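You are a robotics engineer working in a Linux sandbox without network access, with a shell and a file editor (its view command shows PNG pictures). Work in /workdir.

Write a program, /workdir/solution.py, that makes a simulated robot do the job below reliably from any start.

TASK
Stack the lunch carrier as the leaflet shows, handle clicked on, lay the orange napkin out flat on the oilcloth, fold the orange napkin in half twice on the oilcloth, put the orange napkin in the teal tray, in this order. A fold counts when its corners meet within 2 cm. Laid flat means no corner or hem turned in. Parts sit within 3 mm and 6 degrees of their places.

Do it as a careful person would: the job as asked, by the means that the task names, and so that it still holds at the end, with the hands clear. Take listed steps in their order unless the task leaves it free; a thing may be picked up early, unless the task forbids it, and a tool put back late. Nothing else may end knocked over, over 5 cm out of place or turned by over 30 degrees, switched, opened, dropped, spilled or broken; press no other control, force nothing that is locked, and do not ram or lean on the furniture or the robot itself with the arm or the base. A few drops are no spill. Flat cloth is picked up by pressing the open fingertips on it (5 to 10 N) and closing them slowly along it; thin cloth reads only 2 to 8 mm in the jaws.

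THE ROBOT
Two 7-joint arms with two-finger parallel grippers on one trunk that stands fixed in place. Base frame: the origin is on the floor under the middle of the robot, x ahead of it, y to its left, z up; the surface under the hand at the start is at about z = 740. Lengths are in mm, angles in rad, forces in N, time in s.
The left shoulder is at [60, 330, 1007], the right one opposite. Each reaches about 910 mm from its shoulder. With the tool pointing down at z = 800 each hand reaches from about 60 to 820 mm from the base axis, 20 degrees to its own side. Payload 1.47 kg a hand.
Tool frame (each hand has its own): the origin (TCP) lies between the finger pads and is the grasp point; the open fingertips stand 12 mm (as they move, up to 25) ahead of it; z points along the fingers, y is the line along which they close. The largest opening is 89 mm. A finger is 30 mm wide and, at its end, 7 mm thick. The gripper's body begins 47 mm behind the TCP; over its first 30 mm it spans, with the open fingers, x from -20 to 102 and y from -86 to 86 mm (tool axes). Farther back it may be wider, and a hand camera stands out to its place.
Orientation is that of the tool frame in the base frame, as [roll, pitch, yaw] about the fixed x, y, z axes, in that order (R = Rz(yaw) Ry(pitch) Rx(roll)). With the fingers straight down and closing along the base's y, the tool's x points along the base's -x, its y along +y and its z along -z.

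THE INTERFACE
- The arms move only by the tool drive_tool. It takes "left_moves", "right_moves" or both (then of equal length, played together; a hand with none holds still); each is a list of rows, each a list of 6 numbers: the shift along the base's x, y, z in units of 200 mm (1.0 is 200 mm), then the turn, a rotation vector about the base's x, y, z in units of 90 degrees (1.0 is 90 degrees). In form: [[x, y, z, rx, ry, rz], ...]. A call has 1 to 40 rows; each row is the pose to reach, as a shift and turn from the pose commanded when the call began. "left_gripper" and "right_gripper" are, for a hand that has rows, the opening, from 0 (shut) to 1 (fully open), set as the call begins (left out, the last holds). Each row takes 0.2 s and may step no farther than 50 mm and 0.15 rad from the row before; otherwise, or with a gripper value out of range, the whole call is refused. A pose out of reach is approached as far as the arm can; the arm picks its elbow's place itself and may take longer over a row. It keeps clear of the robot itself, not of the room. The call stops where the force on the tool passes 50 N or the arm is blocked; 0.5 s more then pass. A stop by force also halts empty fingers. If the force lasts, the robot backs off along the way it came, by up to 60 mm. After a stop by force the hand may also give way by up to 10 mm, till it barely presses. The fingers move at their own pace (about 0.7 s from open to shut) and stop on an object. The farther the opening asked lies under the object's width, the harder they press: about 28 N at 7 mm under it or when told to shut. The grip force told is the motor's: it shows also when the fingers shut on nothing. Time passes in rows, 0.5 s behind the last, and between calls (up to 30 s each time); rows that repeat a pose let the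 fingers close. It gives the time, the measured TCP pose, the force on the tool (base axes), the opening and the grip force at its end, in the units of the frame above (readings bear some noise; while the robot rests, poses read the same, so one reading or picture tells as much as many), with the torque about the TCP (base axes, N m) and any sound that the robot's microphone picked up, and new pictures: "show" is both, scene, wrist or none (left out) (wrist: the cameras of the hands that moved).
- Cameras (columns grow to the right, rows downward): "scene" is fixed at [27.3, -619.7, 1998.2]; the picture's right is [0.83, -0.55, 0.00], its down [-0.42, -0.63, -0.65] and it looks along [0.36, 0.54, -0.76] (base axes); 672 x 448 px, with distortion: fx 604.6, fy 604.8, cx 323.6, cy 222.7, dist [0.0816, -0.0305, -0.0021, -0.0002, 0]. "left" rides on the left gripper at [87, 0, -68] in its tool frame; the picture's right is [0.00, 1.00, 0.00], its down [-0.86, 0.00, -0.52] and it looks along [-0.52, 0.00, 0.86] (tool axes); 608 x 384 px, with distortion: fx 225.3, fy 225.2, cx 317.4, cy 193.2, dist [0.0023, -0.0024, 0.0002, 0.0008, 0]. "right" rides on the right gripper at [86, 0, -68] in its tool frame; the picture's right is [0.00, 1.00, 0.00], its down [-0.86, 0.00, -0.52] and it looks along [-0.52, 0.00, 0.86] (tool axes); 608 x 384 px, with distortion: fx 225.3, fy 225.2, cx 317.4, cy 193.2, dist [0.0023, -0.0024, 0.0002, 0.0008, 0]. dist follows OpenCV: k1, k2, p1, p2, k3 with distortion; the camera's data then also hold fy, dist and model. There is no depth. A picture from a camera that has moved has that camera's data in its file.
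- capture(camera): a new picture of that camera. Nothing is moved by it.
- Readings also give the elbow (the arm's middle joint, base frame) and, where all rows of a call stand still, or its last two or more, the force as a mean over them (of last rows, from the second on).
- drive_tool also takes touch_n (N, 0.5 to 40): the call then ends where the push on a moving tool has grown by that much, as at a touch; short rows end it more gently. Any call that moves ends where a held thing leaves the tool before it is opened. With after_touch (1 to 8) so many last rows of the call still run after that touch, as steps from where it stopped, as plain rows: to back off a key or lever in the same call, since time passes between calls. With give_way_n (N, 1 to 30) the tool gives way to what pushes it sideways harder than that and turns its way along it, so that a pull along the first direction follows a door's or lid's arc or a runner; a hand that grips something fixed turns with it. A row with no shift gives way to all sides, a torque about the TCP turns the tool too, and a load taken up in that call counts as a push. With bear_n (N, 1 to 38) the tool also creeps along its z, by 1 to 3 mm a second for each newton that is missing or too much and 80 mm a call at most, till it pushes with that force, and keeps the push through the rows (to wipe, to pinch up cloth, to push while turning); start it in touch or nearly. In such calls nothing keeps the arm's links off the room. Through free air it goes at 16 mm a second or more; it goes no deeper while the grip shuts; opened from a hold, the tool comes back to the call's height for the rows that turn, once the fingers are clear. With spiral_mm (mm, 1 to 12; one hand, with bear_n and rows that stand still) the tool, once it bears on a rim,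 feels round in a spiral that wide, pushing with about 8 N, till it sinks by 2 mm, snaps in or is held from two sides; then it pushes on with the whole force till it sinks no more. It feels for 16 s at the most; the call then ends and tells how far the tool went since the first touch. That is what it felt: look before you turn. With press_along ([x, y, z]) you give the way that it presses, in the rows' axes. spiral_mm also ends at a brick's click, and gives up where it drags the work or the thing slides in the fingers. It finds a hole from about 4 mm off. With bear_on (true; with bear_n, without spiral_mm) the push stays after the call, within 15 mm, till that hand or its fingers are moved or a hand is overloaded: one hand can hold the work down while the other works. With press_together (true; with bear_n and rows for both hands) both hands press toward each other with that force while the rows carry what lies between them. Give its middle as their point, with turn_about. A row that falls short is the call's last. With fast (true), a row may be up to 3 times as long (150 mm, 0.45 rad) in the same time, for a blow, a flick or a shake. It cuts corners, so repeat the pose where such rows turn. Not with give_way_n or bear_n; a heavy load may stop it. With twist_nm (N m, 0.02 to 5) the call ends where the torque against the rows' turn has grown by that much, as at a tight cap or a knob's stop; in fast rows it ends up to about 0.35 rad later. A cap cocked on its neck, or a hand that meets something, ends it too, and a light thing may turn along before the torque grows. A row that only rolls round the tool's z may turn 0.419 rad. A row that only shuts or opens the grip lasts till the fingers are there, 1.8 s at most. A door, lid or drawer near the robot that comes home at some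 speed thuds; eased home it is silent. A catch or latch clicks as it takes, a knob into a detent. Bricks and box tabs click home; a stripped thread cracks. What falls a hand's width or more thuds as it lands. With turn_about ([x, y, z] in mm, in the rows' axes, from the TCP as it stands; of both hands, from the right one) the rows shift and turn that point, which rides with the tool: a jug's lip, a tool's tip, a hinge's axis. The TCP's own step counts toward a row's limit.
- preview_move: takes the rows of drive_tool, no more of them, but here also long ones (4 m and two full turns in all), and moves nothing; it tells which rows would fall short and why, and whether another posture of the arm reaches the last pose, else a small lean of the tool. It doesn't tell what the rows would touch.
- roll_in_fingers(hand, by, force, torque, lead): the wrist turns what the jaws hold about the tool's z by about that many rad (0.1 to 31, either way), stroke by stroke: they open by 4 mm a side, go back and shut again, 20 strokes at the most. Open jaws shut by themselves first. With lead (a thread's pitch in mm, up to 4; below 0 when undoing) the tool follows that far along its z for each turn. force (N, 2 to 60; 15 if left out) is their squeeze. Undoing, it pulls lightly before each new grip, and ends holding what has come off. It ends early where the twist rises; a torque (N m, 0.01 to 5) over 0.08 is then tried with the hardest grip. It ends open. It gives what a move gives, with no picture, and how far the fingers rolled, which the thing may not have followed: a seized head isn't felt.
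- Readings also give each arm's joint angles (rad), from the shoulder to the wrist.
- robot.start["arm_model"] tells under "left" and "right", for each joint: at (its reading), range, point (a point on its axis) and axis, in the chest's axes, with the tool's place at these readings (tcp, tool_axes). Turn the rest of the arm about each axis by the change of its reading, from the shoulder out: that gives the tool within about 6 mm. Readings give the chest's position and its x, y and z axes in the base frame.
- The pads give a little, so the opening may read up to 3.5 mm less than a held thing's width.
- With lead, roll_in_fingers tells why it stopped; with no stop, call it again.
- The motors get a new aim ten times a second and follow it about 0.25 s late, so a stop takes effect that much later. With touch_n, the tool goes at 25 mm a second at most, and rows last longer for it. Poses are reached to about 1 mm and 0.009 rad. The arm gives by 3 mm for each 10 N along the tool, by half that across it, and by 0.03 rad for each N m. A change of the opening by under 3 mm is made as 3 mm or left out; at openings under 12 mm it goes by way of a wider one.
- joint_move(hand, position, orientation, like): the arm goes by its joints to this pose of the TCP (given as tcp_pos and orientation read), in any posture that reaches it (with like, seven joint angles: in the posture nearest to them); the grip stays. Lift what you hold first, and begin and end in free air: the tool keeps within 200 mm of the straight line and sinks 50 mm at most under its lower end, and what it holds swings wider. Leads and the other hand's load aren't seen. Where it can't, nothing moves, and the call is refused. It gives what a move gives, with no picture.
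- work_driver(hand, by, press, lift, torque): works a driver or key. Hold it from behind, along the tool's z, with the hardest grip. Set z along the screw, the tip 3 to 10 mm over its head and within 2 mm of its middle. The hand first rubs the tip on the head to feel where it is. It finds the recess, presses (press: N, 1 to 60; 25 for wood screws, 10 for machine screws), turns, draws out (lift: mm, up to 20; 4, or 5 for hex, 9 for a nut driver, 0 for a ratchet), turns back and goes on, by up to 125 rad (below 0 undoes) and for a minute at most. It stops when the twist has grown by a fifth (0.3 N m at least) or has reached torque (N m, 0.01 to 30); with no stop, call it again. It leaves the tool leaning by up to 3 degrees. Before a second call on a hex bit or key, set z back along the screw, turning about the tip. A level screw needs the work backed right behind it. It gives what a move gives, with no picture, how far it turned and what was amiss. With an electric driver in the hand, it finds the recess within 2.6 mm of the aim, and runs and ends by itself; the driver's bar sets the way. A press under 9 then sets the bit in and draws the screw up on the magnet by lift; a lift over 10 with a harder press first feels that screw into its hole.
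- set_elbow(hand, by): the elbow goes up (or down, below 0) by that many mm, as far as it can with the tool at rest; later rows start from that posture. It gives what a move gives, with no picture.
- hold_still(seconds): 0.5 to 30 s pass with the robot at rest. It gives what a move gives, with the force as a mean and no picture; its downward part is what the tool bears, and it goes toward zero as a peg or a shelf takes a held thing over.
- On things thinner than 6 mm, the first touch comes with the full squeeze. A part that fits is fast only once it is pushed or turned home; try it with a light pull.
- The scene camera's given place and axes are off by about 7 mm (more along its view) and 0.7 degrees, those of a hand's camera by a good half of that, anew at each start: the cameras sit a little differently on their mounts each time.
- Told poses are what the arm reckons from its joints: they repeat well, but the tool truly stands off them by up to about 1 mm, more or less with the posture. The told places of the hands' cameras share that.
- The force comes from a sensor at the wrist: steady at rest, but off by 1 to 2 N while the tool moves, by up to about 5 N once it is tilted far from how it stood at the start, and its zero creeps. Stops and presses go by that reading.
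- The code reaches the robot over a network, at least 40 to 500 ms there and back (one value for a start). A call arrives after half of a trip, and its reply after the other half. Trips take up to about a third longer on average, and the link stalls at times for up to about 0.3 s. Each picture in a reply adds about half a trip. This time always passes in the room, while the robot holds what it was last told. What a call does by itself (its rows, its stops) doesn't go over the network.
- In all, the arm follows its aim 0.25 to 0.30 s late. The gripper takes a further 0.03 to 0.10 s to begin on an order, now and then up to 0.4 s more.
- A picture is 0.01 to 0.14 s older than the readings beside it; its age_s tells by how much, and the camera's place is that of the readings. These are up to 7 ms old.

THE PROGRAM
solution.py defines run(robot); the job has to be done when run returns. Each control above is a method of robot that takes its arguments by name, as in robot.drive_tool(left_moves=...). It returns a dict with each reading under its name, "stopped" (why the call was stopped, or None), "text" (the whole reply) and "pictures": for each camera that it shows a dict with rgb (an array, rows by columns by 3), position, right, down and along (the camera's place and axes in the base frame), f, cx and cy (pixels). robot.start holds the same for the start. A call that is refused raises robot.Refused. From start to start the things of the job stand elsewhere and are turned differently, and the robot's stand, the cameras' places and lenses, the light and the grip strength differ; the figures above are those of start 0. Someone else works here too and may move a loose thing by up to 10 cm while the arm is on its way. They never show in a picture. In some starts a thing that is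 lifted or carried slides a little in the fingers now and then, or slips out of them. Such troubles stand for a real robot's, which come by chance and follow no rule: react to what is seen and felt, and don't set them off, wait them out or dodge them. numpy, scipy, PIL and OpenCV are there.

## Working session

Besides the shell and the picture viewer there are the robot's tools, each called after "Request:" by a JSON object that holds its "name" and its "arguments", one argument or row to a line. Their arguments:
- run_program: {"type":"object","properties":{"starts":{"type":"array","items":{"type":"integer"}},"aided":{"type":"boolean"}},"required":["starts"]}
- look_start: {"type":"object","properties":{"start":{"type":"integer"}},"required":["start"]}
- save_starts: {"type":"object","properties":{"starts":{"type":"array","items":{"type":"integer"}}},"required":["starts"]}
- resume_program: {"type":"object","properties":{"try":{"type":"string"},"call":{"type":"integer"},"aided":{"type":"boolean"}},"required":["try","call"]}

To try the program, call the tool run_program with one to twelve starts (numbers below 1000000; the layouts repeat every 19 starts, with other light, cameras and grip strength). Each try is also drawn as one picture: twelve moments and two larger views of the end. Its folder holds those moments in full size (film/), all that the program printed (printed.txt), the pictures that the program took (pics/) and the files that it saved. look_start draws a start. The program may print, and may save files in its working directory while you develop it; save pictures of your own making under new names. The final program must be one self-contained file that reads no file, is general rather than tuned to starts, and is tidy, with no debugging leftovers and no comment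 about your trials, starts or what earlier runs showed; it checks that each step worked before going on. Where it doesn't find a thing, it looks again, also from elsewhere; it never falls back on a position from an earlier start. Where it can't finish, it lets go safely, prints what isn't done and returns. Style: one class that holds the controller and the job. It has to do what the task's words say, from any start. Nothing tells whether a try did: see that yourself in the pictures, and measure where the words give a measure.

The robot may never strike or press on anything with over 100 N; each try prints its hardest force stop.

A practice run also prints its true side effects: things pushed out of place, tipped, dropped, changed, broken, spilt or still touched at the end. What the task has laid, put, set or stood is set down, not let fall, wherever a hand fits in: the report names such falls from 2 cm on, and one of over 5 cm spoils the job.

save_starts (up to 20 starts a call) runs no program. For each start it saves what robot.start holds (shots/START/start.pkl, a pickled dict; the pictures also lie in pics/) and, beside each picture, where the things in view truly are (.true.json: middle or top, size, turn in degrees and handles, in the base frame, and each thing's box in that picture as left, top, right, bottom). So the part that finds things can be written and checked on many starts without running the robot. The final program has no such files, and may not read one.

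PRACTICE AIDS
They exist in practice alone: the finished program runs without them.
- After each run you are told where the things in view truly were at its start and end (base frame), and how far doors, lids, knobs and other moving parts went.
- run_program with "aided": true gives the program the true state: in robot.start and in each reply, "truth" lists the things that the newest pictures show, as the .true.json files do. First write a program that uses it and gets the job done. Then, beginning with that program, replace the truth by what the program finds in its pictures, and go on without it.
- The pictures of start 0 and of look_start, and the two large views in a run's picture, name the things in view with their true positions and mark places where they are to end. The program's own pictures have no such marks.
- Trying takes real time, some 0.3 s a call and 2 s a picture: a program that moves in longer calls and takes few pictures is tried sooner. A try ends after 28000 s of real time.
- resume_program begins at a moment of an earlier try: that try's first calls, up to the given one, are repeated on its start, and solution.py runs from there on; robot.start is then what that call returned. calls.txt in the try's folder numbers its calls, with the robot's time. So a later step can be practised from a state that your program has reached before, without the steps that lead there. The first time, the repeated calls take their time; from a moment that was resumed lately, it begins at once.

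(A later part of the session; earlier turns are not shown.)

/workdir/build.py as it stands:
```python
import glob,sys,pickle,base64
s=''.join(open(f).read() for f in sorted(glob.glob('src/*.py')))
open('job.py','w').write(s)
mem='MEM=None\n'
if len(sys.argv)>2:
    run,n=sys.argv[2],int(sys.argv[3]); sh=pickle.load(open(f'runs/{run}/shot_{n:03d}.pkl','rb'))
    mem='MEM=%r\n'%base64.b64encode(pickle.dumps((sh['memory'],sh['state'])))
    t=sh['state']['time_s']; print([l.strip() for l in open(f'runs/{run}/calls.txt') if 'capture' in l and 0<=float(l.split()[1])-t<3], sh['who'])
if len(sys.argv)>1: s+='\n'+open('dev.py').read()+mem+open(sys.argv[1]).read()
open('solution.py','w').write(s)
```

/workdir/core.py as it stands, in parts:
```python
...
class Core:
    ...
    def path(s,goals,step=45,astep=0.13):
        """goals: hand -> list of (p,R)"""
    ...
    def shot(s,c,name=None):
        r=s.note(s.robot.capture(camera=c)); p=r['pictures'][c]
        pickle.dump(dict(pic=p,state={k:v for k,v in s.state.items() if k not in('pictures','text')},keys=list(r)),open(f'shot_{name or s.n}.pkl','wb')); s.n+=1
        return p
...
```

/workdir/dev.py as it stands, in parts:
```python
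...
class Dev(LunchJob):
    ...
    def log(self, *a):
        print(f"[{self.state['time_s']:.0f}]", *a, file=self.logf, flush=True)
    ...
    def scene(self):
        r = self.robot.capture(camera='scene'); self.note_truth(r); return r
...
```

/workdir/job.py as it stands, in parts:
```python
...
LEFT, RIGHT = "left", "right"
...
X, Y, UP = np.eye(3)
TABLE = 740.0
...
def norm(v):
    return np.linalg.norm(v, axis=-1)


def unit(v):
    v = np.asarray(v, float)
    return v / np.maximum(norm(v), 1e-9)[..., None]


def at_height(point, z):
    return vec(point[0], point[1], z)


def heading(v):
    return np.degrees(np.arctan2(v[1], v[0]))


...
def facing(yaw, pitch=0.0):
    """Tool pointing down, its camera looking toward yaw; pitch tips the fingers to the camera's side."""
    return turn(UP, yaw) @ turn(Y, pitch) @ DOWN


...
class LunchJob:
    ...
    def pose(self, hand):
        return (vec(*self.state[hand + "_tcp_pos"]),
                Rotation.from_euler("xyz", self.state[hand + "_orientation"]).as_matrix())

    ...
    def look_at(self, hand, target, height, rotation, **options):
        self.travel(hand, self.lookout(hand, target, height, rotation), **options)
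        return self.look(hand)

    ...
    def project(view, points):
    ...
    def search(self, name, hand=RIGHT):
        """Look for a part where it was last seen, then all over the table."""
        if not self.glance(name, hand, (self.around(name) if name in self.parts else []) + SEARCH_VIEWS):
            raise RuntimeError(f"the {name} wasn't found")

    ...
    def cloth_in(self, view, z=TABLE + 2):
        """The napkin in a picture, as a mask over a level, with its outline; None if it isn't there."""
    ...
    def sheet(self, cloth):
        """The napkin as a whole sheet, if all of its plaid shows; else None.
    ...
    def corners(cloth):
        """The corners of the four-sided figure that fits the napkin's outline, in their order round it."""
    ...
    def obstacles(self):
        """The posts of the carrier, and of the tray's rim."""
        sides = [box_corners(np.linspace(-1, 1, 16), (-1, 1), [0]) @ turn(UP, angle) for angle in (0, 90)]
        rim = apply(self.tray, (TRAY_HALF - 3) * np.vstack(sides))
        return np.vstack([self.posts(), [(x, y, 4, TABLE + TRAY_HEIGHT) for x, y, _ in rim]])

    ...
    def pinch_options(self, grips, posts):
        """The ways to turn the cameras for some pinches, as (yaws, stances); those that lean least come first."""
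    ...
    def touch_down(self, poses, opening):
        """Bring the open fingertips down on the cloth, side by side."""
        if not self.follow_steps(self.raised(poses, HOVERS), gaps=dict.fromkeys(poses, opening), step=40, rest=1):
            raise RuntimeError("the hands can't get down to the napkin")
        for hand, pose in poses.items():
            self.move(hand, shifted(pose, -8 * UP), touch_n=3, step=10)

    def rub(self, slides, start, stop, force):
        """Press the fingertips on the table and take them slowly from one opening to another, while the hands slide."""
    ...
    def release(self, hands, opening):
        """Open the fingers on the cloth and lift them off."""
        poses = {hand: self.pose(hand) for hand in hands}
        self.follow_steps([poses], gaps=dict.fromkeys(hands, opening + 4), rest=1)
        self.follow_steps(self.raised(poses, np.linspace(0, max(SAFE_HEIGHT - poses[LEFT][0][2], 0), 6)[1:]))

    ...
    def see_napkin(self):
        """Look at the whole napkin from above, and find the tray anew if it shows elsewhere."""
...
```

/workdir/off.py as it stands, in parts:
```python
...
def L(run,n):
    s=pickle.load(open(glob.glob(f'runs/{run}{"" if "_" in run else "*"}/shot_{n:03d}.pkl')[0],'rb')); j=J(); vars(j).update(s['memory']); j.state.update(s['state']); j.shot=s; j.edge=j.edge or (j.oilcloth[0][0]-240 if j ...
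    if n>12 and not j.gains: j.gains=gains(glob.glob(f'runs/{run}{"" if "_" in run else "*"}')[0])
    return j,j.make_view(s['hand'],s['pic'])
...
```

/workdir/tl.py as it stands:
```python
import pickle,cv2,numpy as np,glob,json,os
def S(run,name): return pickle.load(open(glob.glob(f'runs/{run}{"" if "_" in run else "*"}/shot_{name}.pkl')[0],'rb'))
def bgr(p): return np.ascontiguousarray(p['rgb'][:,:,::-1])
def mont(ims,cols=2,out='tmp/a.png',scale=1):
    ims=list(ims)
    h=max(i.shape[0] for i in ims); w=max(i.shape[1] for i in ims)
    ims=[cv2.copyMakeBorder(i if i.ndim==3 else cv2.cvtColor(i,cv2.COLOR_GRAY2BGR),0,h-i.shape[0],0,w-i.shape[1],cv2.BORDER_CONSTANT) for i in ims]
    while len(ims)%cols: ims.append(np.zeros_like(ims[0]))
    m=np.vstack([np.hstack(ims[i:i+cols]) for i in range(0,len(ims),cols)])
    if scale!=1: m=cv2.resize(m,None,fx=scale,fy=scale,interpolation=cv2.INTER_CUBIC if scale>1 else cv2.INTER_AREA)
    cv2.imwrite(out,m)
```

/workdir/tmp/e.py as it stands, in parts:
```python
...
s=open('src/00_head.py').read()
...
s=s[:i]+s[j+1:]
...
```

View /workdir/tmp/a.png

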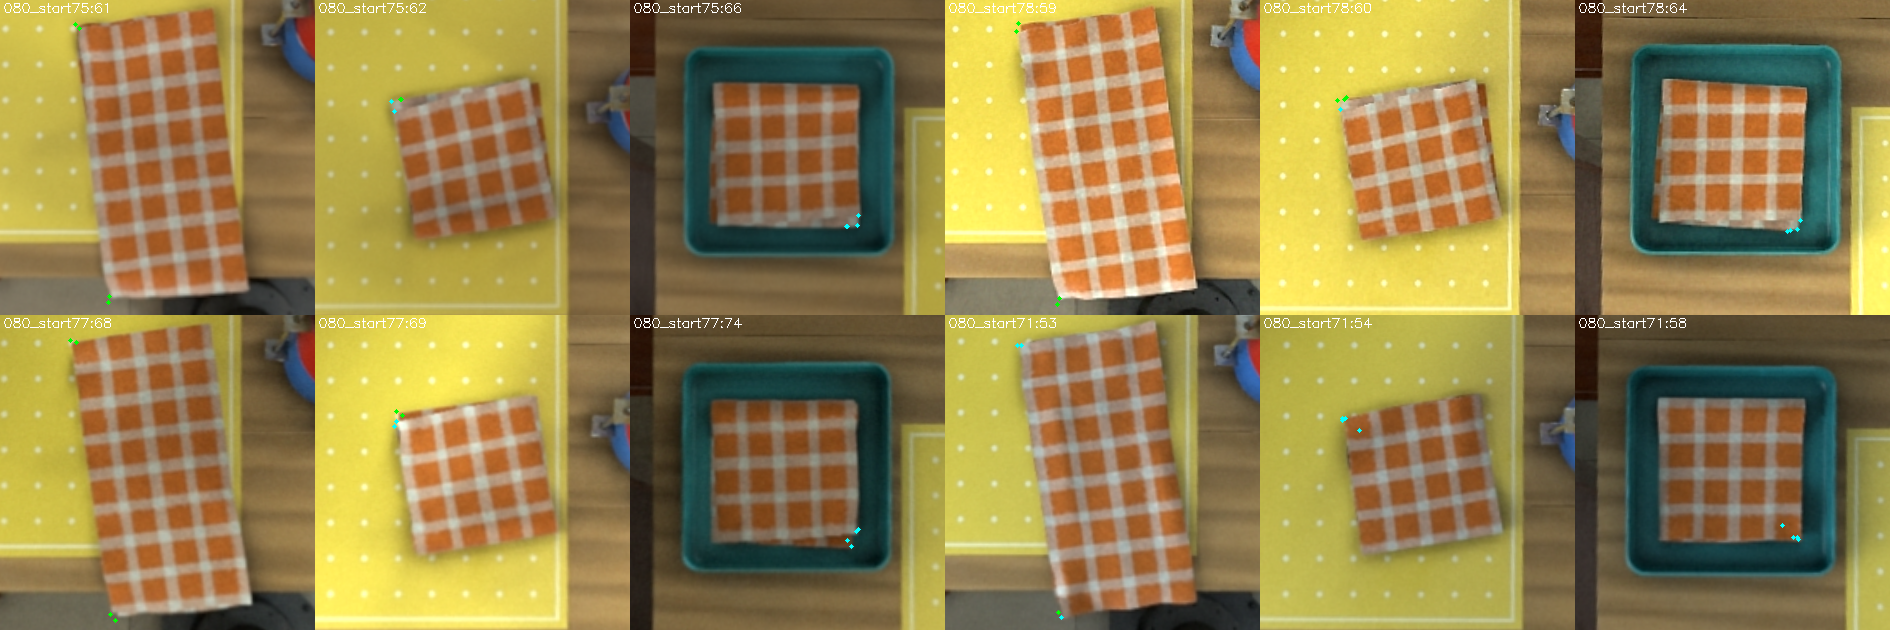

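```bash
cd /workdir && python -c "
from off import *
for n in range(55,60):
    j,v=L('080_start73',n); t={t['name']:t for t in j.shot['truth']}.get('orange napkin'); print(n,j.shot['who'][-40:],t and np.array(t['own_corners']).round().astype(int).tolist(),j.pose(LEFT)[0],j.tray[0],heading(j.tray[1][:,0]))
ims=[]
for r,n in [('080_start73',58),('080_start74',54),('080_start80',70),('080_start75',65),('080_start81',73),('080_start78',63)]:
    j,v=L(r,n); t={t['name']:t for t in j.shot['truth']}.get('orange napkin'); im=bgr(j.shot['pic']); print(r,j.shot['who'][-30:],t and (np.array(t['own_corners'])-j.pose(LEFT)[0]).round().astype(int).tolist())
    for p in t['own_corners']: cv2.circle(im,tuple(np.round(j.project(v,np.array(p))).astype(int)),2,(0,255,0),-1)
    ims.append(im)
mont(ims,3)
"; ./lg 080_start73 680 720 | cut -c1-150
```

```text
55 see_napkin/look_down/look_at [[581, 287, 743], [582, 287, 742], [578, 290, 742], [576, 288, 741]] [ 418.5  199.1 1098.3] [692. 540. 740.] 0.0
56 see_napkin/look_down/look_at [[337, 103, 743], [335, 103, 742], [339, 100, 742], [340, 102, 741]] [ 324.2  182.2 1099. ] [692. 540. 740.] 0.0
57 see_napkin/look_down/look_at [[279, 83, 739], [279, 83, 735], [283, 81, 734], [285, 83, 733]] [ 265.2  160.  1097.9] [692. 540. 740.] 0.0
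58 <lambda>/put_in_tray/lay_in_tray [[535, 479, 986], [533, 475, 978], [514, 519, 959], [519, 534, 953]] [ 561.8  540.6 1002.6] [692. 540. 740.] 0.0
59 see_napkin/look_down/look_at [[606, 460, 747], [605, 459, 746], [608, 460, 745], [671, 522, 744]] [ 596.6  542.3 1098.6] [689. 542. 740.] 0.0
080_start73 ambda>/put_in_tray/lay_in_tray [[-27, -62, -17], [-29, -66, -25], [-48, -22, -44], [-43, -7, -50]]
080_start74 <genexpr>/look_down/look_at [[-9, -40, -21], [12, -44, -8], [23, -48, 0], [31, -36, -1]]
080_start80 ambda>/put_in_tray/lay_in_tray [[-38, -32, -28], [-38, -46, -23], [-34, -49, -24], [-40, -29, -31]]
080_start75 ambda>/put_in_tray/lay_in_tray [[4, -78, -7], [12, -78, -15], [-15, -60, -10], [-11, -57, -13]]
080_start81 ambda>/put_in_tray/lay_in_tray [[-6, -76, -13], [-19, -65, -23], [-36, -43, -17], [39, -61, -21]]
080_start78 ambda>/put_in_tray/lay_in_tray [[-34, -52, -18], [-17, -67, -21], [-36, -32, -29], [-32, -44, -24]]
[682] put_in_tray/clamp l 9 [287.3 163.9 880.1] F [0.9 -2.4 0.3] gap 64.0
[686] put_in_tray/clamp l 18 [297.3 164.2 779.8] F [0.5 -2. 0. ] gap 64.0
[687] put_in_tray/clamp l 2 [289.5 163.5 773.8] F [0.9 -2.4 0.5] gap 43.9
[689] put_in_tray/clamp l 2 [283.1 163.1 768. ] F [0.3 -2.2 0.1] gap 26.0
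[690] put_in_tray/clamp l 2 [278.7 163.2 762.2] F [0.6 -2.5 0.7] gap 12.0
[691] put_in_tray/clamp l 2 [276.7 162.8 758.3] F [2.1 -1.4 6. ] gap 3.6
[693] <lambda>/put_in_tray l 10 [375.6 166.7 963.4] F [1. -0.8 0.4] gap 3.1
[697] put_in_tray/lay_in_tray l 15 [561.8 540.6 1002.6] F [0.6 -0.4 0.3] gap 3.1
[697] LOOK 058 left <lambda>/put_in_tray/lay_in_tray
[701] put_in_tray/lay_in_tray l 13 [789.5 538.8 912. ] F [0.3 -0.9 0.3] gap 3.1
[704] put_in_tray/lay_in_tray l 16 [624.7 539. 781.5] F [1.9 -0.8 3.5] gap 3.1
[706] lay_in_tray/unclamp l 2 [630.8 538.4 782.3] F [0.3 -0.8 0.6] gap 14.0
[707] lay_in_tray/unclamp l 2 [636.7 538.4 784.3] F [0.6 -0.8 0.1] gap 27.3
[708] lay_in_tray/unclamp l 2 [643.5 538.9 785.5] F [0.5 -0.9 0.5] gap 40.3
[710] lay_in_tray/unclamp l 9 [606.9 538.6 845.4] F [0.4 -0.8 0.4] gap 40.0
[711] release/follow_steps l 2 [606.4 538.9 844.1] F [0.8 -0.7 0.4] gap 43.9
[713] release/follow_steps l 5 [606.2 539.1 1003.6] F [0.9 -0.7 0.5] gap 43.9
[713] FOLD put_in_tray d [1,2,3,88,89,91] top 761 open 0.26 [[65,240,7],[64,239,6],[67,240,5],[130,302,4]]
[714] travel/rise l 1 [606.3 538.8 1003.4] F [0.6 -0.8 0.4] gap 43.9
[717] look_at/travel l 16 [596.6 542.3 1098.6] F [0.3 -0.7 0.4] gap 0.0
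[717] LOOK 059 left see_napkin/look_down/look_at
[720] rearrange left [1.6 -0.3 -1.8 1.6 -0.3 1.2 -0.2] [-0.4 0.1 -0.1 1.6 0.1 1.1 -0.5] None err 1
[720] SEEN 4 share 0.26 flaw None [153.6 155.9 161.4 158.9] shot 59
```

View /workdir/tmp/a.png

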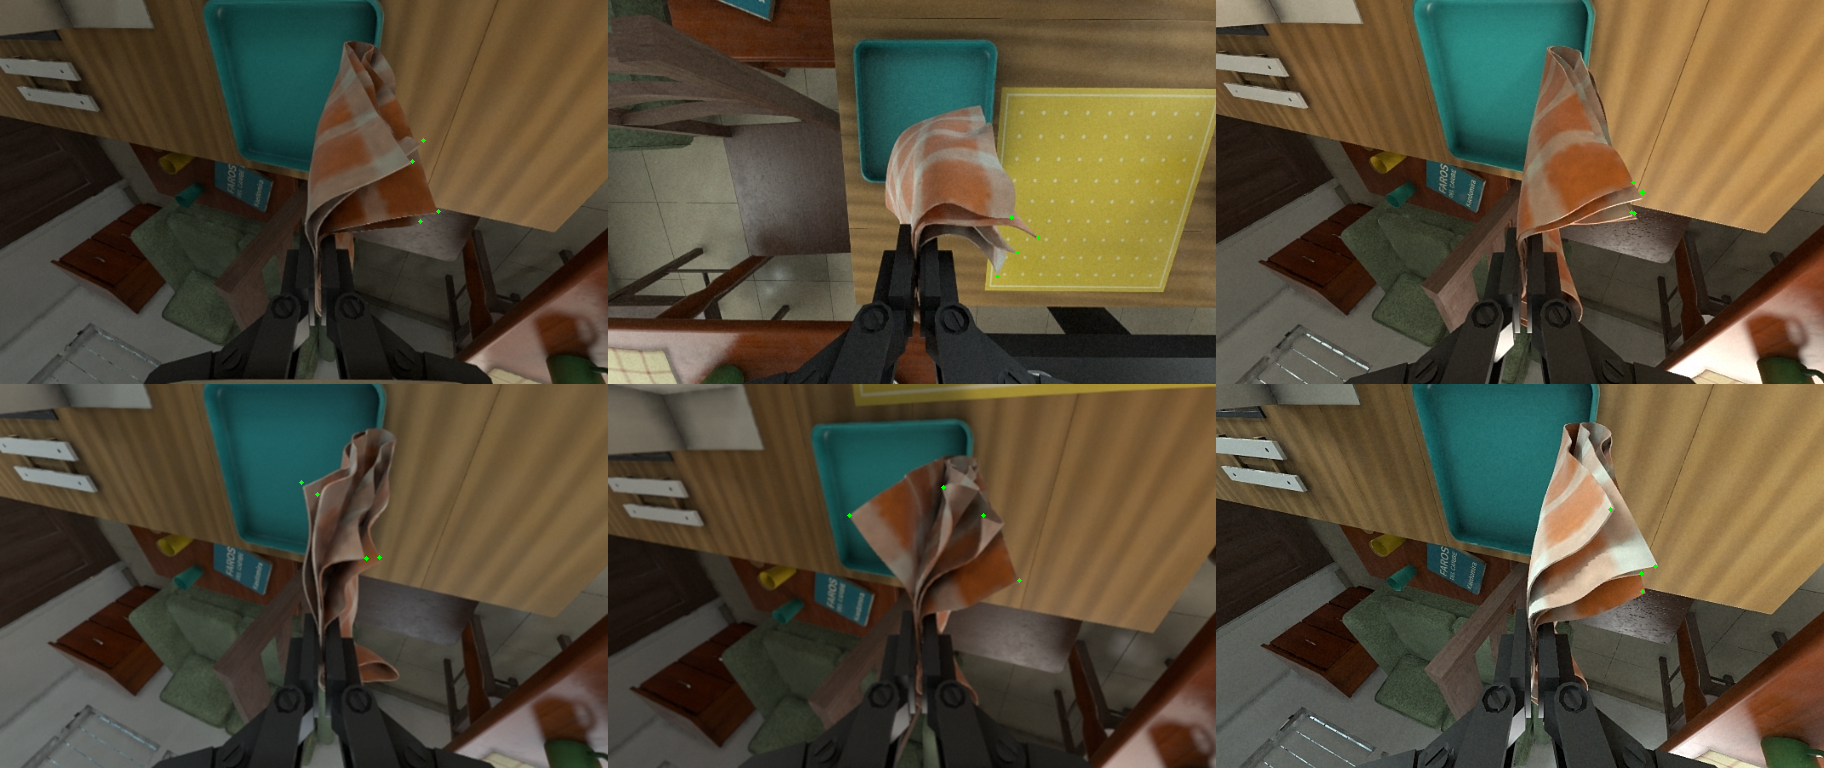

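```bash
cd /workdir && cat > t31.py <<'E'
from off import *
import re
rows=[]
for d in sorted(glob.glob('runs/0[5-8]*')):
    if not os.path.exists(d+'/log.txt'): continue
    last=None; lines=open(d+'/log.txt').read().splitlines()
    for i,l in enumerate(lines):
        m=re.search(r'LOOK (\d+)',l)
        if m: last=int(m.group(1))
        if 'FOLD fold_first' in l and last is not None and '!' not in l:
            rows.append((d[5:],last))
out=[]
for r,n in rows:
    try:
        j,v=L(r,n); c=j.cloth_in(v); s=j.sheet(c); t={t['name']:t for t in j.shot['truth']}['orange napkin']; p=np.array(t['own_corners'])
        j2,v2=L(r,n+1); q=np.array({t['name']:t for t in j2.shot['truth']}['orange napkin']['own_corners'])
    except Exception as e: continue
    if not s: continue
    o=np.argsort(p[:,0]); near=sorted(o[:2],key=lambda k:p[k,1]); far=sorted(o[2:],key=lambda k:p[k,1])
    al=unit(at_height(q[near[1]]+q[far[1]]-q[near[0]]-q[far[0]],0)); fr=np.array([np.cross(al,UP),al,UP]).T
    e=[(q[f]-q[k])@fr for f,k in zip(far,near)]
    M=s.middles; a=(M[-1]-M[0]).mean(0); b=(M[:,-1]-M[:,0]).mean(0)
    if abs(a[0])<abs(b[0]): a,b=b,a
    a=a*np.sign(a[0]); b=b*np.sign(b[1])
    shear=90-(heading(b)-heading(a))
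    print(r[:3],r[9:],n,'sh %.2f fl %.1f open %.2f top %2.0f'%(c.share,s.flaw,t['lies_open'],t['top_z']-740),'z',(p[near+far,2]-740).round().astype(int),'shear %4.1f hd %3.0f'%(shear,heading(a)),'len %.0f %.0f'%(norm(a)/7*8,norm(b)/7*8),'e',np.round(e).astype(int).tolist())
    out.append((shear,(e[0][1]+e[1][1])/2,heading(a),(e[0][0]+e[1][0])/2,e[0][0]-e[1][0]))
print(np.corrcoef(np.array(out).T)); print(np.polyfit(*np.array(out).T[:2],1))
E
python t31.py
```

```text
067 51 66 sh 0.99 fl 3.6 open 0.97 top 10 z [1 1 1 8] shear  0.8 hd   1 len 311 310 e [[2, 4, 0], [2, 8, -5]]
067 53 52 sh 0.99 fl 2.0 open 0.98 top 10 z [3 7 2 1] shear  0.0 hd  -0 len 312 310 e [[5, -2, -2], [2, -3, -6]]
067 54 54 sh 0.99 fl 5.7 open 0.96 top 16 z [ 1 11  1  1] shear -0.4 hd   1 len 313 309 e [[0, -9, -1], [-4, 0, -10]]
067 54 73 sh 1.01 fl 4.5 open 0.98 top 23 z [ 1  2  1 23] shear -0.2 hd   0 len 314 310 e [[18, -14, 3], [-1, 1, -2]]
067 56 59 sh 1.01 fl 3.0 open 0.99 top  8 z [2 1 1 5] shear  0.5 hd  -9 len 314 310 e [[1, 4, -1], [5, 6, 0]]
067 57 57 sh 1.00 fl 3.7 open 0.98 top  9 z [1 1 2 1] shear  0.4 hd   0 len 313 310 e [[2, 4, 0], [4, 6, -1]]
067 57 76 sh 1.01 fl 2.2 open 0.99 top  8 z [2 1 2 7] shear  0.6 hd   2 len 313 311 e [[1, 2, 0], [0, 6, -2]]
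067 58 48 sh 1.00 fl 5.4 open 0.98 top 15 z [5 1 6 1] shear  1.1 hd  -6 len 311 308 e [[1, 3, -12], [7, 8, 0]]
067 58 75 sh 1.02 fl 4.0 open 0.99 top 16 z [5 1 7 1] shear -0.1 hd   1 len 315 312 e [[4, 6, -6], [1, 6, 0]]
067 58 81 sh 1.01 fl 1.6 open 0.98 top 11 z [2 1 4 1] shear  0.3 hd   0 len 314 311 e [[1, 4, -9], [-1, 2, -1]]
067 59 52 sh 1.00 fl 1.9 open 0.98 top 10 z [1 9 5 2] shear -0.0 hd  -9 len 313 307 e [[4, -2, -4], [-1, 1, -8]]
067 59 67 sh 1.01 fl 2.2 open 0.98 top  9 z [6 1 1 9] shear  1.0 hd   1 len 313 309 e [[1, 3, -7], [3, 10, -1]]
067 64 55 sh 0.99 fl 4.5 open 0.97 top 10 z [2 1 1 2] shear  0.4 hd   2 len 312 309 e [[6, 4, 0], [10, 15, 0]]
067 64 76 sh 1.00 fl 3.3 open 0.98 top 12 z [ 1  1  1 10] shear  0.6 hd   1 len 313 309 e [[0, 7, -2], [5, 6, -7]]
067 65 44 sh 1.01 fl 3.6 open 0.98 top 14 z [ 1  1  1 14] shear -0.3 hd   0 len 313 312 e [[2, -4, 0], [1, -4, 0]]
080 71 49 sh 0.98 fl 5.9 open 0.95 top 30 z [30  1  1  1] shear  1.3 hd  -4 len 308 309 e [[-2, -11, -16], [4, -2, -2]]
080 73 50 sh 1.00 fl 5.4 open 0.98 top 14 z [1 1 1 2] shear  0.0 hd   1 len 311 310 e [[1, 0, 0], [2, -2, 0]]
080 74 44 sh 1.00 fl 3.6 open 0.99 top 12 z [3 2 1 7] shear  0.0 hd   0 len 314 310 e [[3, 2, -1], [0, 2, -4]]
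080 75 57 sh 1.00 fl 2.7 open 0.99 top  9 z [1 1 2 7] shear  0.9 hd   2 len 313 310 e [[0, 5, -1], [-4, 4, -1]]
080 77 64 sh 0.97 fl 5.7 open 0.96 top 12 z [1 1 1 1] shear -1.9 hd  -4 len 308 309 e [[6, -9, 1], [8, -5, 0]]
080 78 55 sh 1.02 fl 1.7 open 0.99 top 11 z [2 1 2 4] shear  0.7 hd   1 len 314 311 e [[2, 5, -2], [4, 9, 0]]
080 79 48 sh 1.01 fl 2.2 open 0.99 top 15 z [ 1 15  1  1] shear  0.1 hd   2 len 313 312 e [[1, 3, -1], [-1, 12, -15]]
080 80 62 sh 1.00 fl 2.5 open 0.98 top 14 z [1 3 1 1] shear -0.5 hd  -0 len 312 310 e [[0, 0, -1], [3, -1, -2]]
080 81 65 sh 0.97 fl 3.9 open 0.95 top 16 z [ 1 13 14 11] shear  2.2 hd   1 len 309 304 e [[4, 6, 0], [7, 19, -12]]
080 82 46 sh 1.00 fl 2.5 open 0.99 top  9 z [1 1 1 3] shear  1.2 hd  -7 len 312 310 e [[4, 3, 0], [3, 5, -3]]
[[ 1.    0.62  0.02 -0.09 -0.28]
 [ 0.62  1.    0.23  0.02 -0.37]
 [ 0.02  0.23  1.   -0.16  0.16]
 [-0.09  0.02 -0.16  1.    0.08]
 [-0.28 -0.37  0.16  0.08  1.  ]]
[4.26 1.  ]
```

```bash
cd /workdir && cat src/10_motion.py && sed -n 1,60p src/20_camera.py
```

```text
    # ---------------------------------------------------------------- moving the arms

    def pose(self, hand):
        return (vec(*self.state[hand + "_tcp_pos"]),
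                Rotation.from_euler("xyz", self.state[hand + "_orientation"]).as_matrix())

    def gap(self, hand):
        return self.state[hand + "_finger_gap"]

    def force(self, hand):
        return vec(*self.state[hand + "_ft_force"])

    @staticmethod
    def tip_length(gap):
        """How far the fingertips stand ahead of the TCP at this opening."""
        return np.sqrt(55.0 ** 2 - (gap / 2 - 9) ** 2) - 30

    @staticmethod
    def lean_and_twist(rotation):
        """Split a tool rotation into a lean from straight down (rotation vector) and a twist, in rad."""
        axis = np.cross(-UP, rotation[:, 2])
        lean = unit(axis) * np.arctan2(norm(axis), -rotation[2, 2])
        rest = Rotation.from_rotvec(-lean).as_matrix() @ rotation @ DOWN
        return lean, np.arctan2(rest[1, 0], rest[0, 0])

    @staticmethod
    def wrist(hand, pose):
        """Where the forearm ends when the tool has this pose."""
        along = pose[1][:, 2]
        flange = pose[0] - TOOL_LENGTH * along
        back = SHOULDER[hand] - flange
        return flange + WRIST_OFFSET * unit(back - (back @ along) * along)

    def spare_reach(self, hand, pose):
        return ARM_LENGTH - norm(self.wrist(hand, pose) - SHOULDER[hand])

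    def spare_twist(self, hand, pose):
        """Roughly how many degrees the last joint stays from its stops at this pose."""
        twist = np.degrees(self.lean_and_twist(pose[1])[1])
        return abs(wrap(twist - heading(pose[0] - SHOULDER[hand])))

    def tracks(self, goals, step, other_way=False):
        """Cut the hands' lists of poses into rows, turning each wrist the way that its last joint should allow."""
        legs = {}
        for hand, poses in goals.items():
            position, rotation = self.pose(hand)
            lean, twist = self.lean_and_twist(rotation)
            last_joint = self.state[hand + "_joint angles"][6] * (1 if hand == RIGHT else -1)
            middle = twist + last_joint - np.radians(heading(position - SHOULDER[hand]))
            legs[hand] = [np.r_[position, lean, twist]]
            for position, rotation in poses:
                lean, new = self.lean_and_twist(rotation)
                near = twist + wrap(new - twist, 2 * np.pi)
                centre = middle + np.radians(heading(position - SHOULDER[hand]))
                if abs(near - twist) > 0.3:
                    near = centre + wrap(new - centre, 2 * np.pi)
                    near -= other_way * 2 * np.pi * np.sign(near - twist)
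                twist = near
                legs[hand].append(np.r_[position, lean, twist])
        rows = {hand: [] for hand in goals}
        for k in range(len(next(iter(goals.values())))):
            changes = {hand: leg[k + 1] - leg[k] for hand, leg in legs.items()}
            count = 1 + int(max(max(norm(d[:3]) / step, (norm(d[3:6]) + abs(d[6])) / max(0.13, step / 350))
                                for d in changes.values()))
            for hand, change in changes.items():
                for q in legs[hand][k] + np.arange(1, count + 1)[:, None] / count * change:
                    rotation = Rotation.from_rotvec(q[3:6]) * Rotation.from_rotvec(q[6] * UP)
                    rows[hand].append((q[:3], rotation.as_matrix() @ DOWN))
        return rows

    def commanded(self, hand):
        """The pose that the next rows will count from."""
        return self.aim[hand] if hand in self.aim and self.error(hand, self.aim[hand]) < 3 else self.pose(hand)

    def take_in(self, reply):
        self.state.update(reply)
        self.sounds += str(reply.get("heard", ""))
        return reply["stopped"]

    def drive(self, **arguments):
        stopped = self.take_in(self.robot.drive_tool(**arguments))
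        if stopped or "bear_n" in arguments:
            self.aim.clear()
        return stopped

    @staticmethod
    def as_rows(origin, track):
        return np.array([np.r_[(p - origin[0]) / 200, Rotation.from_matrix(r @ origin[1].T).as_rotvec() / (np.pi / 2)]
                         for p, r in track])

    def can_follow(self, goals, other_way=False):
        """Ask the robot whether the hands could follow these lists of poses together."""
        rows = {hand + "_moves": self.as_rows(self.commanded(hand), track[::-(len(track) // 40 + 1)][::-1]).tolist()
                for hand, track in self.tracks(goals, 45, other_way).items()}
        try:
            self.preview = self.robot.preview_move(**rows)["text"]
            return "every row is in reach" in self.preview
        except self.robot.Refused as e:
            self.preview = str(e)
            return False

    def move_both(self, goals, gaps=None, step=45.0, rest=0, other_way=False, **options):
        """Lead the hands through their poses together; returns why the motion stopped early, or None."""
        tracks = {hand: rows + rows[-1:] * rest for hand, rows in self.tracks(goals, step, other_way).items()}
        origin = {hand: self.commanded(hand) for hand in goals}
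        arguments = {hand + "_gripper": float(np.clip(gap / FULL_GAP, 0, 1)) for hand, gap in (gaps or {}).items()}
        while any(tracks.values()):
            rows = {hand: self.as_rows(origin[hand], track[:40]) for hand, track in tracks.items()}
            count = min(int(np.cumprod(norm(r[:, 3:]) < 1.6).sum()) for r in rows.values())
            stopped = self.drive(**{hand + "_moves": r[:count].tolist() for hand, r in rows.items()},
                                 **arguments, **options)
            if stopped:
                return stopped
            origin = {hand: track[count - 1] for hand, track in tracks.items()}
            self.aim.update(origin)
            tracks = {hand: track[count:] for hand, track in tracks.items()}
        return None

    def move(self, hand, *poses, gap=None, **options):
        return self.move_both({hand: poses}, None if gap is None else {hand: gap}, **options)

    def shift(self, hand, by, **options):
        return self.move(hand, shifted(self.pose(hand), by), **options)

    def set_gap(self, hand, gap, rows=1, **options):
        return self.drive(**{hand + "_moves": [[0.0] * 6] * rows, hand + "_gripper": gap / FULL_GAP}, **options)

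    def error(self, hand, pose):
        """Distance from a pose, with each degree counted as 2 mm."""
        here = self.pose(hand)
        return max(norm(here[0] - pose[0]), 2 * angle_between(here[1], pose[1]))

    def settle(self, hand, pose, tolerance=1.0):
        """Close in on a pose in free air."""
        for _ in range(3):
            if self.error(hand, pose) < tolerance:
                break
            self.move(hand, pose, step=20, rest=1)

    def within_reach(self, hand, pose):
        """The pose, drawn toward the shoulder as far as the arm needs."""
        inward = unit(at_height(SHOULDER[hand] - pose[0], 0))
        for _ in range(60):
            if self.spare_reach(hand, pose) > 6:
                break
            pose = shifted(pose, 4 * inward)
        return pose

    def column(self, hand, pose, height):
        """Poses that rise from a pose to a height, as steeply as the arm's reach allows."""
        levels = np.linspace(pose[0][2], height, int(max(height - pose[0][2], 0) / 43) + 2)[1:]
        return [self.within_reach(hand, (at_height(pose[0], z), pose[1])) for z in levels if z > pose[0][2] + 1]

    def go(self, hand, *poses, **options):
        """Move through free air; anything that stops the arm is an error."""
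        stopped = self.move(hand, *poses, **options)
        if stopped:
            raise RuntimeError(f"the {hand} arm was stopped: {stopped}")

    def rise(self, hand, height):
        """Lift the hand in a call of its own: at the start of a long move the elbow may swing and the tool dip."""
        self.go(hand, *self.column(hand, self.pose(hand), height))

    def lead(self, hand, poses, **options):
        """Go through poses in free air if the arm can, with its wrist turning either way; returns whether it did."""
        for other_way in (False, True):
            if self.can_follow({hand: poses}, other_way):
                self.go(hand, *poses, rest=2, other_way=other_way, **options)
                return self.error(hand, poses[-1]) < 8
        return False

    def travel(self, hand, pose, height=SAFE_HEIGHT, **options):
        """Go to a pose by way of a height that clears everything on the table.

        Where the arm may fall short, it stays up there till it has arrived; if need be, from a fresh posture.
        """
        self.rise(hand, height)
        if self.is_flipped(hand) and not self.held[hand]:
            self.park(hand, height)
        poses = self.column(hand, pose, height)[::-1] + [pose]
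        if self.lead(hand, poses, **options):
            return
        for other_way in (False, False, True):
            self.go(hand, poses[0], rest=2, other_way=other_way, **options)
            if self.error(hand, poses[0]) < 8 and self.lead(hand, poses):
                return
            self.park(hand, height)
        raise RuntimeError(f"the {hand} arm can't get where it should")

    def is_flipped(self, hand):
        return self.state[hand + "_joint angles"][5] < 0

    def unwind(self, hand, pose):
        """Let an arm whose elbow has wandered or whose wrist has flipped take its easiest posture, far from all things."""
        if abs(self.state[hand + "_joint angles"][2]) > 0.45 or self.is_flipped(hand) or self.error(hand, pose) > 8:
            orientation = Rotation.from_matrix(pose[1]).as_euler("xyz").tolist()
            self.attempt(lambda: self.take_in(self.robot.joint_move(
                hand=hand, position=pose[0].tolist(), orientation=orientation, like=list(EASY_JOINTS))))

    def park(self, hand, height=SAFE_HEIGHT):
        pose = vec(420, 480 * np.sign(SHOULDER[hand][1]), max(height, SAFE_HEIGHT + 20)), facing(180)
        self.rise(hand, height)
        if not self.lead(hand, [pose]):
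            self.go(hand, pose)
        self.unwind(hand, pose)
    # ---------------------------------------------------------------- pictures

    def make_view(self, hand, picture):
        left, _, right = np.linalg.svd(np.column_stack([picture["right"], picture["down"], picture["along"]]))
        told = vec(*picture["position"]), left @ right
        view = SimpleNamespace(
            hand=hand, told=told, pose=nudged(told, self.mount[hand]), tool=self.pose(hand), gap=self.gap(hand),
            image=cv2.GaussianBlur(picture["rgb"].astype(np.float32), (0, 0), 0.7), dist=vec(*picture["dist"]),
            matrix=np.array([[picture["f"], 0, picture["cx"]], [0, picture["fy"], picture["cy"]], [0, 0, 1.0]]))
        view.free = self.beside_fingers(view)
        if hand not in self.gains:
            self.gains[hand] = self.balance(view)
        view.image *= self.gains[hand]
        return view

    def balance(self, view):
        """Gains for a camera's colours that take its cast out of the table's wood."""
        _, colours, seen = self.top_view(view, TABLE)
        casts = np.column_stack(self.tints(colours[seen])[:2]) - WOOD
        red, blue = np.median(casts[norm(casts) < 0.22], 0)
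        return np.exp([-red, 0, -blue])

    def look(self, hand):
        return self.make_view(hand, self.robot.capture(camera=hand)["pictures"][hand])

    def lookout(self, hand, target, height, rotation):
        """Tool pose at a height from which the hand's camera looks at a target, as nearly as the arm can."""
        eye, along = rotation @ CAMERA_PLACE, rotation @ CAMERA_ALONG
        return self.within_reach(hand, (target + along * (height + eye[2] - target[2]) / along[2] - eye, rotation))

    def look_at(self, hand, target, height, rotation, **options):
        self.travel(hand, self.lookout(hand, target, height, rotation), **options)
        return self.look(hand)

    @staticmethod
    def project(view, points):
        q = (points - view.pose[0]) @ view.pose[1]
        x, y = (np.clip(q[..., k] / np.maximum(q[..., 2], 1e-3), -2.5, 2.5) for k in (0, 1))
        k1, k2, p1, p2 = view.dist[:4]
        r2 = x * x + y * y
        radial = 1 + k1 * r2 + k2 * r2 * r2
        bent = np.stack([x * radial + 2 * p1 * x * y + p2 * (r2 + 2 * x * x),
                         y * radial + 2 * p2 * x * y + p1 * (r2 + 2 * y * y)], -1)
        return bent * np.diag(view.matrix)[:2] + view.matrix[:2, 2]

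    @staticmethod
    def rays(view, pixels):
        flat = cv2.undistortPoints(np.asarray(pixels, float).reshape(-1, 1, 2), view.matrix, view.dist)[:, 0]
        return unit(np.column_stack([flat, np.ones(len(flat))]) @ view.pose[1].T)

    def on_level(self, view, pixels, z):
        rays = self.rays(view, pixels)
        return view.pose[0] + rays * ((z - view.pose[0][2]) / np.minimum(rays[:, 2:], -1e-3))

    @staticmethod
    def pick(image, pixels):
        """Values of an image at pixels of any array shape; zero outside it."""
        flat = pixels.reshape(-1, 2).astype(np.float32)
        padded = np.pad(flat, ((0, -len(flat) % 256), (0, 0))).reshape(-1, 256, 2)
        values = cv2.remap(image, padded, None, cv2.INTER_LINEAR).reshape(-1, *image.shape[2:])
```

```bash
cd /workdir && cat > x_i1.py <<'E'
def iron(j,corner,out,depth,opening,force,slide=1):
    posts=j.obstacles()
    grip=j.grip(corner-depth*out,out,opening)
    if not slide: grip.held=grip.point
    pose=j.pinch_options({LEFT:grip},posts)[0][1]
    try:
        j.touch_down(pose,0)
        j.rub({LEFT:grip.held-grip.point},0,opening,force)
    finally: j.release([LEFT],opening)
def run(robot):
    j=Dev(robot); j.loud=True
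    def cs():
        j.scene(); t=j.T['orange napkin']; c=np.array(t['own_corners']); print(str((c-j.oilcloth[0]).round().astype(int).tolist()).replace(', ',','),t['top_z'],t['lies_open'],j.state['time_s']); return c
    c=cs(); j.look_at(LEFT,at_height(j.napkin,TABLE)-(1100-670)/3*X+(0,110,0),1100,facing(180,17),gap=0)
    j.look_at(LEFT,at_height(j.napkin,TABLE)-(1100-670)/3*X+(0,-110,0),1100,facing(180,17),gap=0)
    k=c[:,2].argmax(); q=j.corners(j.see_napkin()); q=q[norm(q-c[k]).argmin()]; out=unit(at_height(q-c.mean(0),0))
    iron(j,q,out,65,76,3); cs(); j.see_napkin()
    iron(j,q,out,65,76,10); cs(); j.see_napkin()
    iron(j,q,out,25,0,15); cs(); j.see_napkin()
E
python build.py x_i1.py 080_start71 49
```

```text
['294 538.9 s capture'] see_napkin/look_down/look_at
```

Request:
{"name": "resume_program", "arguments": {
  "try": "080_start71",
  "call": 294,
  "aided": true
}}

```text
start 71: the program ran to its end; ended at 645 s after 55 calls; force stops 0; side effects: none; picture: runs/081_start71/film.png
truly, at the start (base frame, mm): lunch carrier middle [544.0, 36.0, 835.0], turned -88.0 degrees; red lunch pot middle [371.0, 106.0, 767.0], turned 73.0 degrees; yellow lunch pot middle [700.0, 39.0, 767.0], turned -86.0 degrees; carrier lid middle [470.0, -132.0, 754.0], turned -90.0 degrees; lunch spoon middle [683.0, -166.0, 746.0], turned 89.0 degrees; carrier handle middle [619.0, -109.0, 749.0], turned -4.0 degrees; orange napkin middle [479.0, 633.0, 758.0], its own corners [[508.0, 616.0, 741.0], [455.0, 499.0, 741.0], [506.0, 565.0, 757.0], [466.0, 785.0, 742.0]], 24% lying open; oilcloth top [540.0, 320.0, 740.0], turned -90.0 degrees; lunch tray top [690.0, 640.0, 744.0], turned -90.0 degrees; white stave middle [568.0, -423.0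, 814.0], turned -90.0 degrees; blue stave middle [568.0, -345.0, 814.0], turned -90.0 degrees; red stave middle [614.0, -423.0, 814.0], turned -90.0 degrees; white stave middle [614.0, -345.0, 814.0], turned -90.0 degrees; red stave middle [568.0, -267.0, 814.0], turned -90.0 degrees; blue stave middle [660.0, -423.0, 814.0], turned -90.0 degrees; tension hoop middle [444.0, -334.0, 748.0], turned -60.0 degrees
truly, at the end (base frame, mm): lunch carrier middle [543.0, 36.0, 835.0], turned -88.0 degrees; red lunch pot middle [558.0, 38.0, 815.0], turned 92.0 degrees; yellow lunch pot middle [559.0, 38.0, 863.0], turned -88.0 degrees; carrier lid middle [559.0, 38.0, 898.0], turned 21.0 degrees; lunch spoon middle [479.0, 34.0, 819.0], turned -87.0 degrees; carrier handle middle [560.0, 37.0, 932.0], turned 92.0 degrees; orange napkin middle [448.0, 281.0, 741.0], its own corners [[308.0, 443.0, 741.0], [608.0, 425.0, 741.0], [594.0, 117.0, 741.0], [279.0, 141.0, 740.0]], 97% lying open; oilcloth top [540.0, 320.0, 740.0], turned -90.0 degrees; lunch tray top [690.0, 640.0, 744.0], turned -90.0 degrees; white stave middle [568.0, -423.0, 814.0], turned -90.0 degrees; blue stave middle [568.0, -345.0, 814.0], turned -90.0 degrees; red stave middle [614.0, -423.0, 814.0], turned -90.0 degrees; tension hoop middle [444.0, -334.0, 748.0], turned -60.0 degrees; drum base middle [544.0, -595.0, 840.0], turned -90.0 degrees; white stave middle [614.0, -345.0, 814.0], turned -90.0 degrees; blue stave middle [660.0, -423.0, 814.0], turned -90.0 degrees
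[[-173,176,1],[124,157,1],[108,-153,1],[-191,-113,30]] 770.0 0.95 538.9
[[-216,143,1],[82,122,1],[67,-186,1],[-245,-159,18]] 758.0 0.97 571.4
[[-229,127,1],[69,107,1],[54,-202,1],[-261,-176,0]] 749.0 0.97 607.3
[[-232,124,1],[68,106,1],[54,-202,1],[-261,-178,0]] 749.0 0.97 636.7
```

```bash
cd /workdir && python - <<'E'
s=open('x_i1.py').read()
s=s[:s.index("    c=cs();")]+'''    c=cs(); k=c[:,2].argmax(); q=j.corners(j.see_napkin()); q=q[norm(q-c[k]).argmin()]; out=unit(at_height(q-c.mean(0),0)); print(q-j.oilcloth[0])
    for d,f in ((45,10),(28,10),(14,10),(28,30)):
        iron(j,q,out,d,0,f); cs(); j.see_napkin()
'''
open('x_i1.py','w').write(s)
E
python build.py x_i1.py 080_start71 49
```

```text
['294 538.9 s capture'] see_napkin/look_down/look_at
```

Request:
{"name": "resume_program", "arguments": {
  "try": "080_start71",
  "call": 294,
  "aided": true
}}

```text
start 71: the program ran to its end; ended at 650 s after 48 calls; force stops 0; side effects: none; picture: runs/082_start71/film.png
truly, at the start (base frame, mm): lunch carrier middle [544.0, 36.0, 835.0], turned -88.0 degrees; red lunch pot middle [371.0, 106.0, 767.0], turned 73.0 degrees; yellow lunch pot middle [700.0, 39.0, 767.0], turned -86.0 degrees; carrier lid middle [470.0, -132.0, 754.0], turned -90.0 degrees; lunch spoon middle [683.0, -166.0, 746.0], turned 89.0 degrees; carrier handle middle [619.0, -109.0, 749.0], turned -4.0 degrees; orange napkin middle [479.0, 633.0, 758.0], its own corners [[508.0, 616.0, 741.0], [455.0, 499.0, 741.0], [506.0, 565.0, 757.0], [466.0, 785.0, 742.0]], 24% lying open; oilcloth top [540.0, 320.0, 740.0], turned -90.0 degrees; lunch tray top [690.0, 640.0, 744.0], turned -90.0 degrees; white stave middle [568.0, -423.0, 814.0], turned -90.0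 degrees; blue stave middle [568.0, -345.0, 814.0], turned -90.0 degrees; red stave middle [614.0, -423.0, 814.0], turned -90.0 degrees; white stave middle [614.0, -345.0, 814.0], turned -90.0 degrees; red stave middle [568.0, -267.0, 814.0], turned -90.0 degrees; blue stave middle [660.0, -423.0, 814.0], turned -90.0 degrees; tension hoop middle [444.0, -334.0, 748.0], turned -60.0 degrees
truly, at the end (base frame, mm): lunch carrier middle [543.0, 36.0, 835.0], turned -88.0 degrees; red lunch pot middle [558.0, 38.0, 815.0], turned 92.0 degrees; yellow lunch pot middle [559.0, 38.0, 863.0], turned -88.0 degrees; carrier lid middle [559.0, 38.0, 898.0], turned 21.0 degrees; lunch spoon middle [479.0, 34.0, 819.0], turned -87.0 degrees; carrier handle middle [560.0, 37.0, 932.0], turned 92.0 degrees; orange napkin middle [503.0, 332.0, 741.0], its own corners [[367.0, 495.0, 741.0], [664.0, 474.0, 741.0], [646.0, 165.0, 741.0], [333.0, 189.0, 749.0]], 97% lying open; oilcloth top [540.0, 320.0, 740.0], turned -90.0 degrees; lunch tray top [690.0, 640.0, 744.0], turned -90.0 degrees; white stave middle [568.0, -423.0, 814.0], turned -90.0 degrees; blue stave middle [568.0, -345.0, 814.0], turned -90.0 degrees; red stave middle [614.0, -423.0, 814.0], turned -90.0 degrees; tension hoop middle [444.0, -334.0, 748.0], turned -60.0 degrees; drum base middle [544.0, -595.0, 840.0], turned -90.0 degrees; white stave middle [614.0, -345.0, 814.0], turned -90.0 degrees; blue stave middle [660.0, -423.0, 814.0], turned -90.0 degrees
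[[-173,176,1],[124,157,1],[108,-153,1],[-191,-113,30]] 770.0 0.95 538.9
[-196.  -128.9    0. ]
[[-173,176,1],[124,155,1],[106,-154,1],[-203,-121,21]] 761.0 0.96 563.4
[[-173,176,1],[124,155,1],[106,-154,1],[-206,-126,16]] 756.0 0.97 592.5
[[-173,176,1],[124,155,1],[106,-154,1],[-208,-129,8]] 749.0 0.97 617.0
[[-173,176,1],[124,155,1],[106,-154,1],[-207,-130,9]] 749.0 0.97 641.9
```

```bash
cd /workdir && for s in 71 73 74 75 77 78 79 80 81 82; do echo "== $s $(grep -E "SEEN [01]| REC " runs/080_start$s/log.txt | sed -E 's/.*REC [0-9]+ \| ([a-z]+[-+]?)[^|]*\|([^|]*)\| open ([0-9.]+).*/\1 \3/; s/.*SEEN ([0-9]) share [0-9.]+ flaw ([^ ]+) .*/(\2);/; s/\(None\)//' | tr '\n' ' ')"; done
```

```text
== 71 ; single 0.49 ; pair 0.6 ; hem- 0.95 (5.2); 
== 73 ; single 0.35 ; pair 0.49 ; hem- 0.97 (24.0); hem+ 0.88 ; slide 0.98 (5.4); 
== 74 ; single 0.43 ; hem- 0.61 ; hem- 0.99 (3.9); 
== 75 ; single 0.38 ; hem- 0.57 ; hem+ 0.62 ; hem- 0.95 (24.0); hem+ 0.95 ; slide 0.99 (2.7); 
== 77 ; single 0.41 ; hem+ 0.4 ; hem+ 0.39 ; hem- 0.43 ; single 0.35 ; hem+ 0.6 ; hem- 0.95 ; hem+ 0.95 ; slide 0.96 ; hem- 0.96 ; hem- 0.9 ; hem+ 0.93 ; slide 0.96 (5.7); 
== 78 ; single 0.27 ; single 0.43 ; hem+ 0.59 ; pair 0.46 ; hem- 0.64 ; hem+ 0.95 ; slide 0.96 ; hem- 0.97 ; hem+ 0.89 ; slide 0.98 (13.8); hem+ 0.95 ; slide 0.99 (1.7); 
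== 79 ; single 0.47 ; hem+ 0.66 ; hem- 0.99 (13.8); hem+ 0.9 ; slide 0.95 ; hem+ 0.93 ; slide 0.99 (2.2); 
== 80 ; single 0.38 ; hem- 0.52 ; hem+ 0.7 ; hem+ 0.87 ; slide 0.89 ; hem- 0.98 (2.4); 
== 81 ; single 0.22 ; single 0.43 ; hem- 0.43 ; pair 0.44 ; hem- 0.42 ; single 0.3 ; pair 0.46 ; hem- 0.49 ; hem- 0.71 ; hem- 0.75 ; hem+ 0.92 ; slide 0.92 ; hem- 0.95 (3.9); 
== 82 ; single 0.37 ; hem- 0.59 ; hem- 0.81 ; hem+ 0.99 (2.5); 
```

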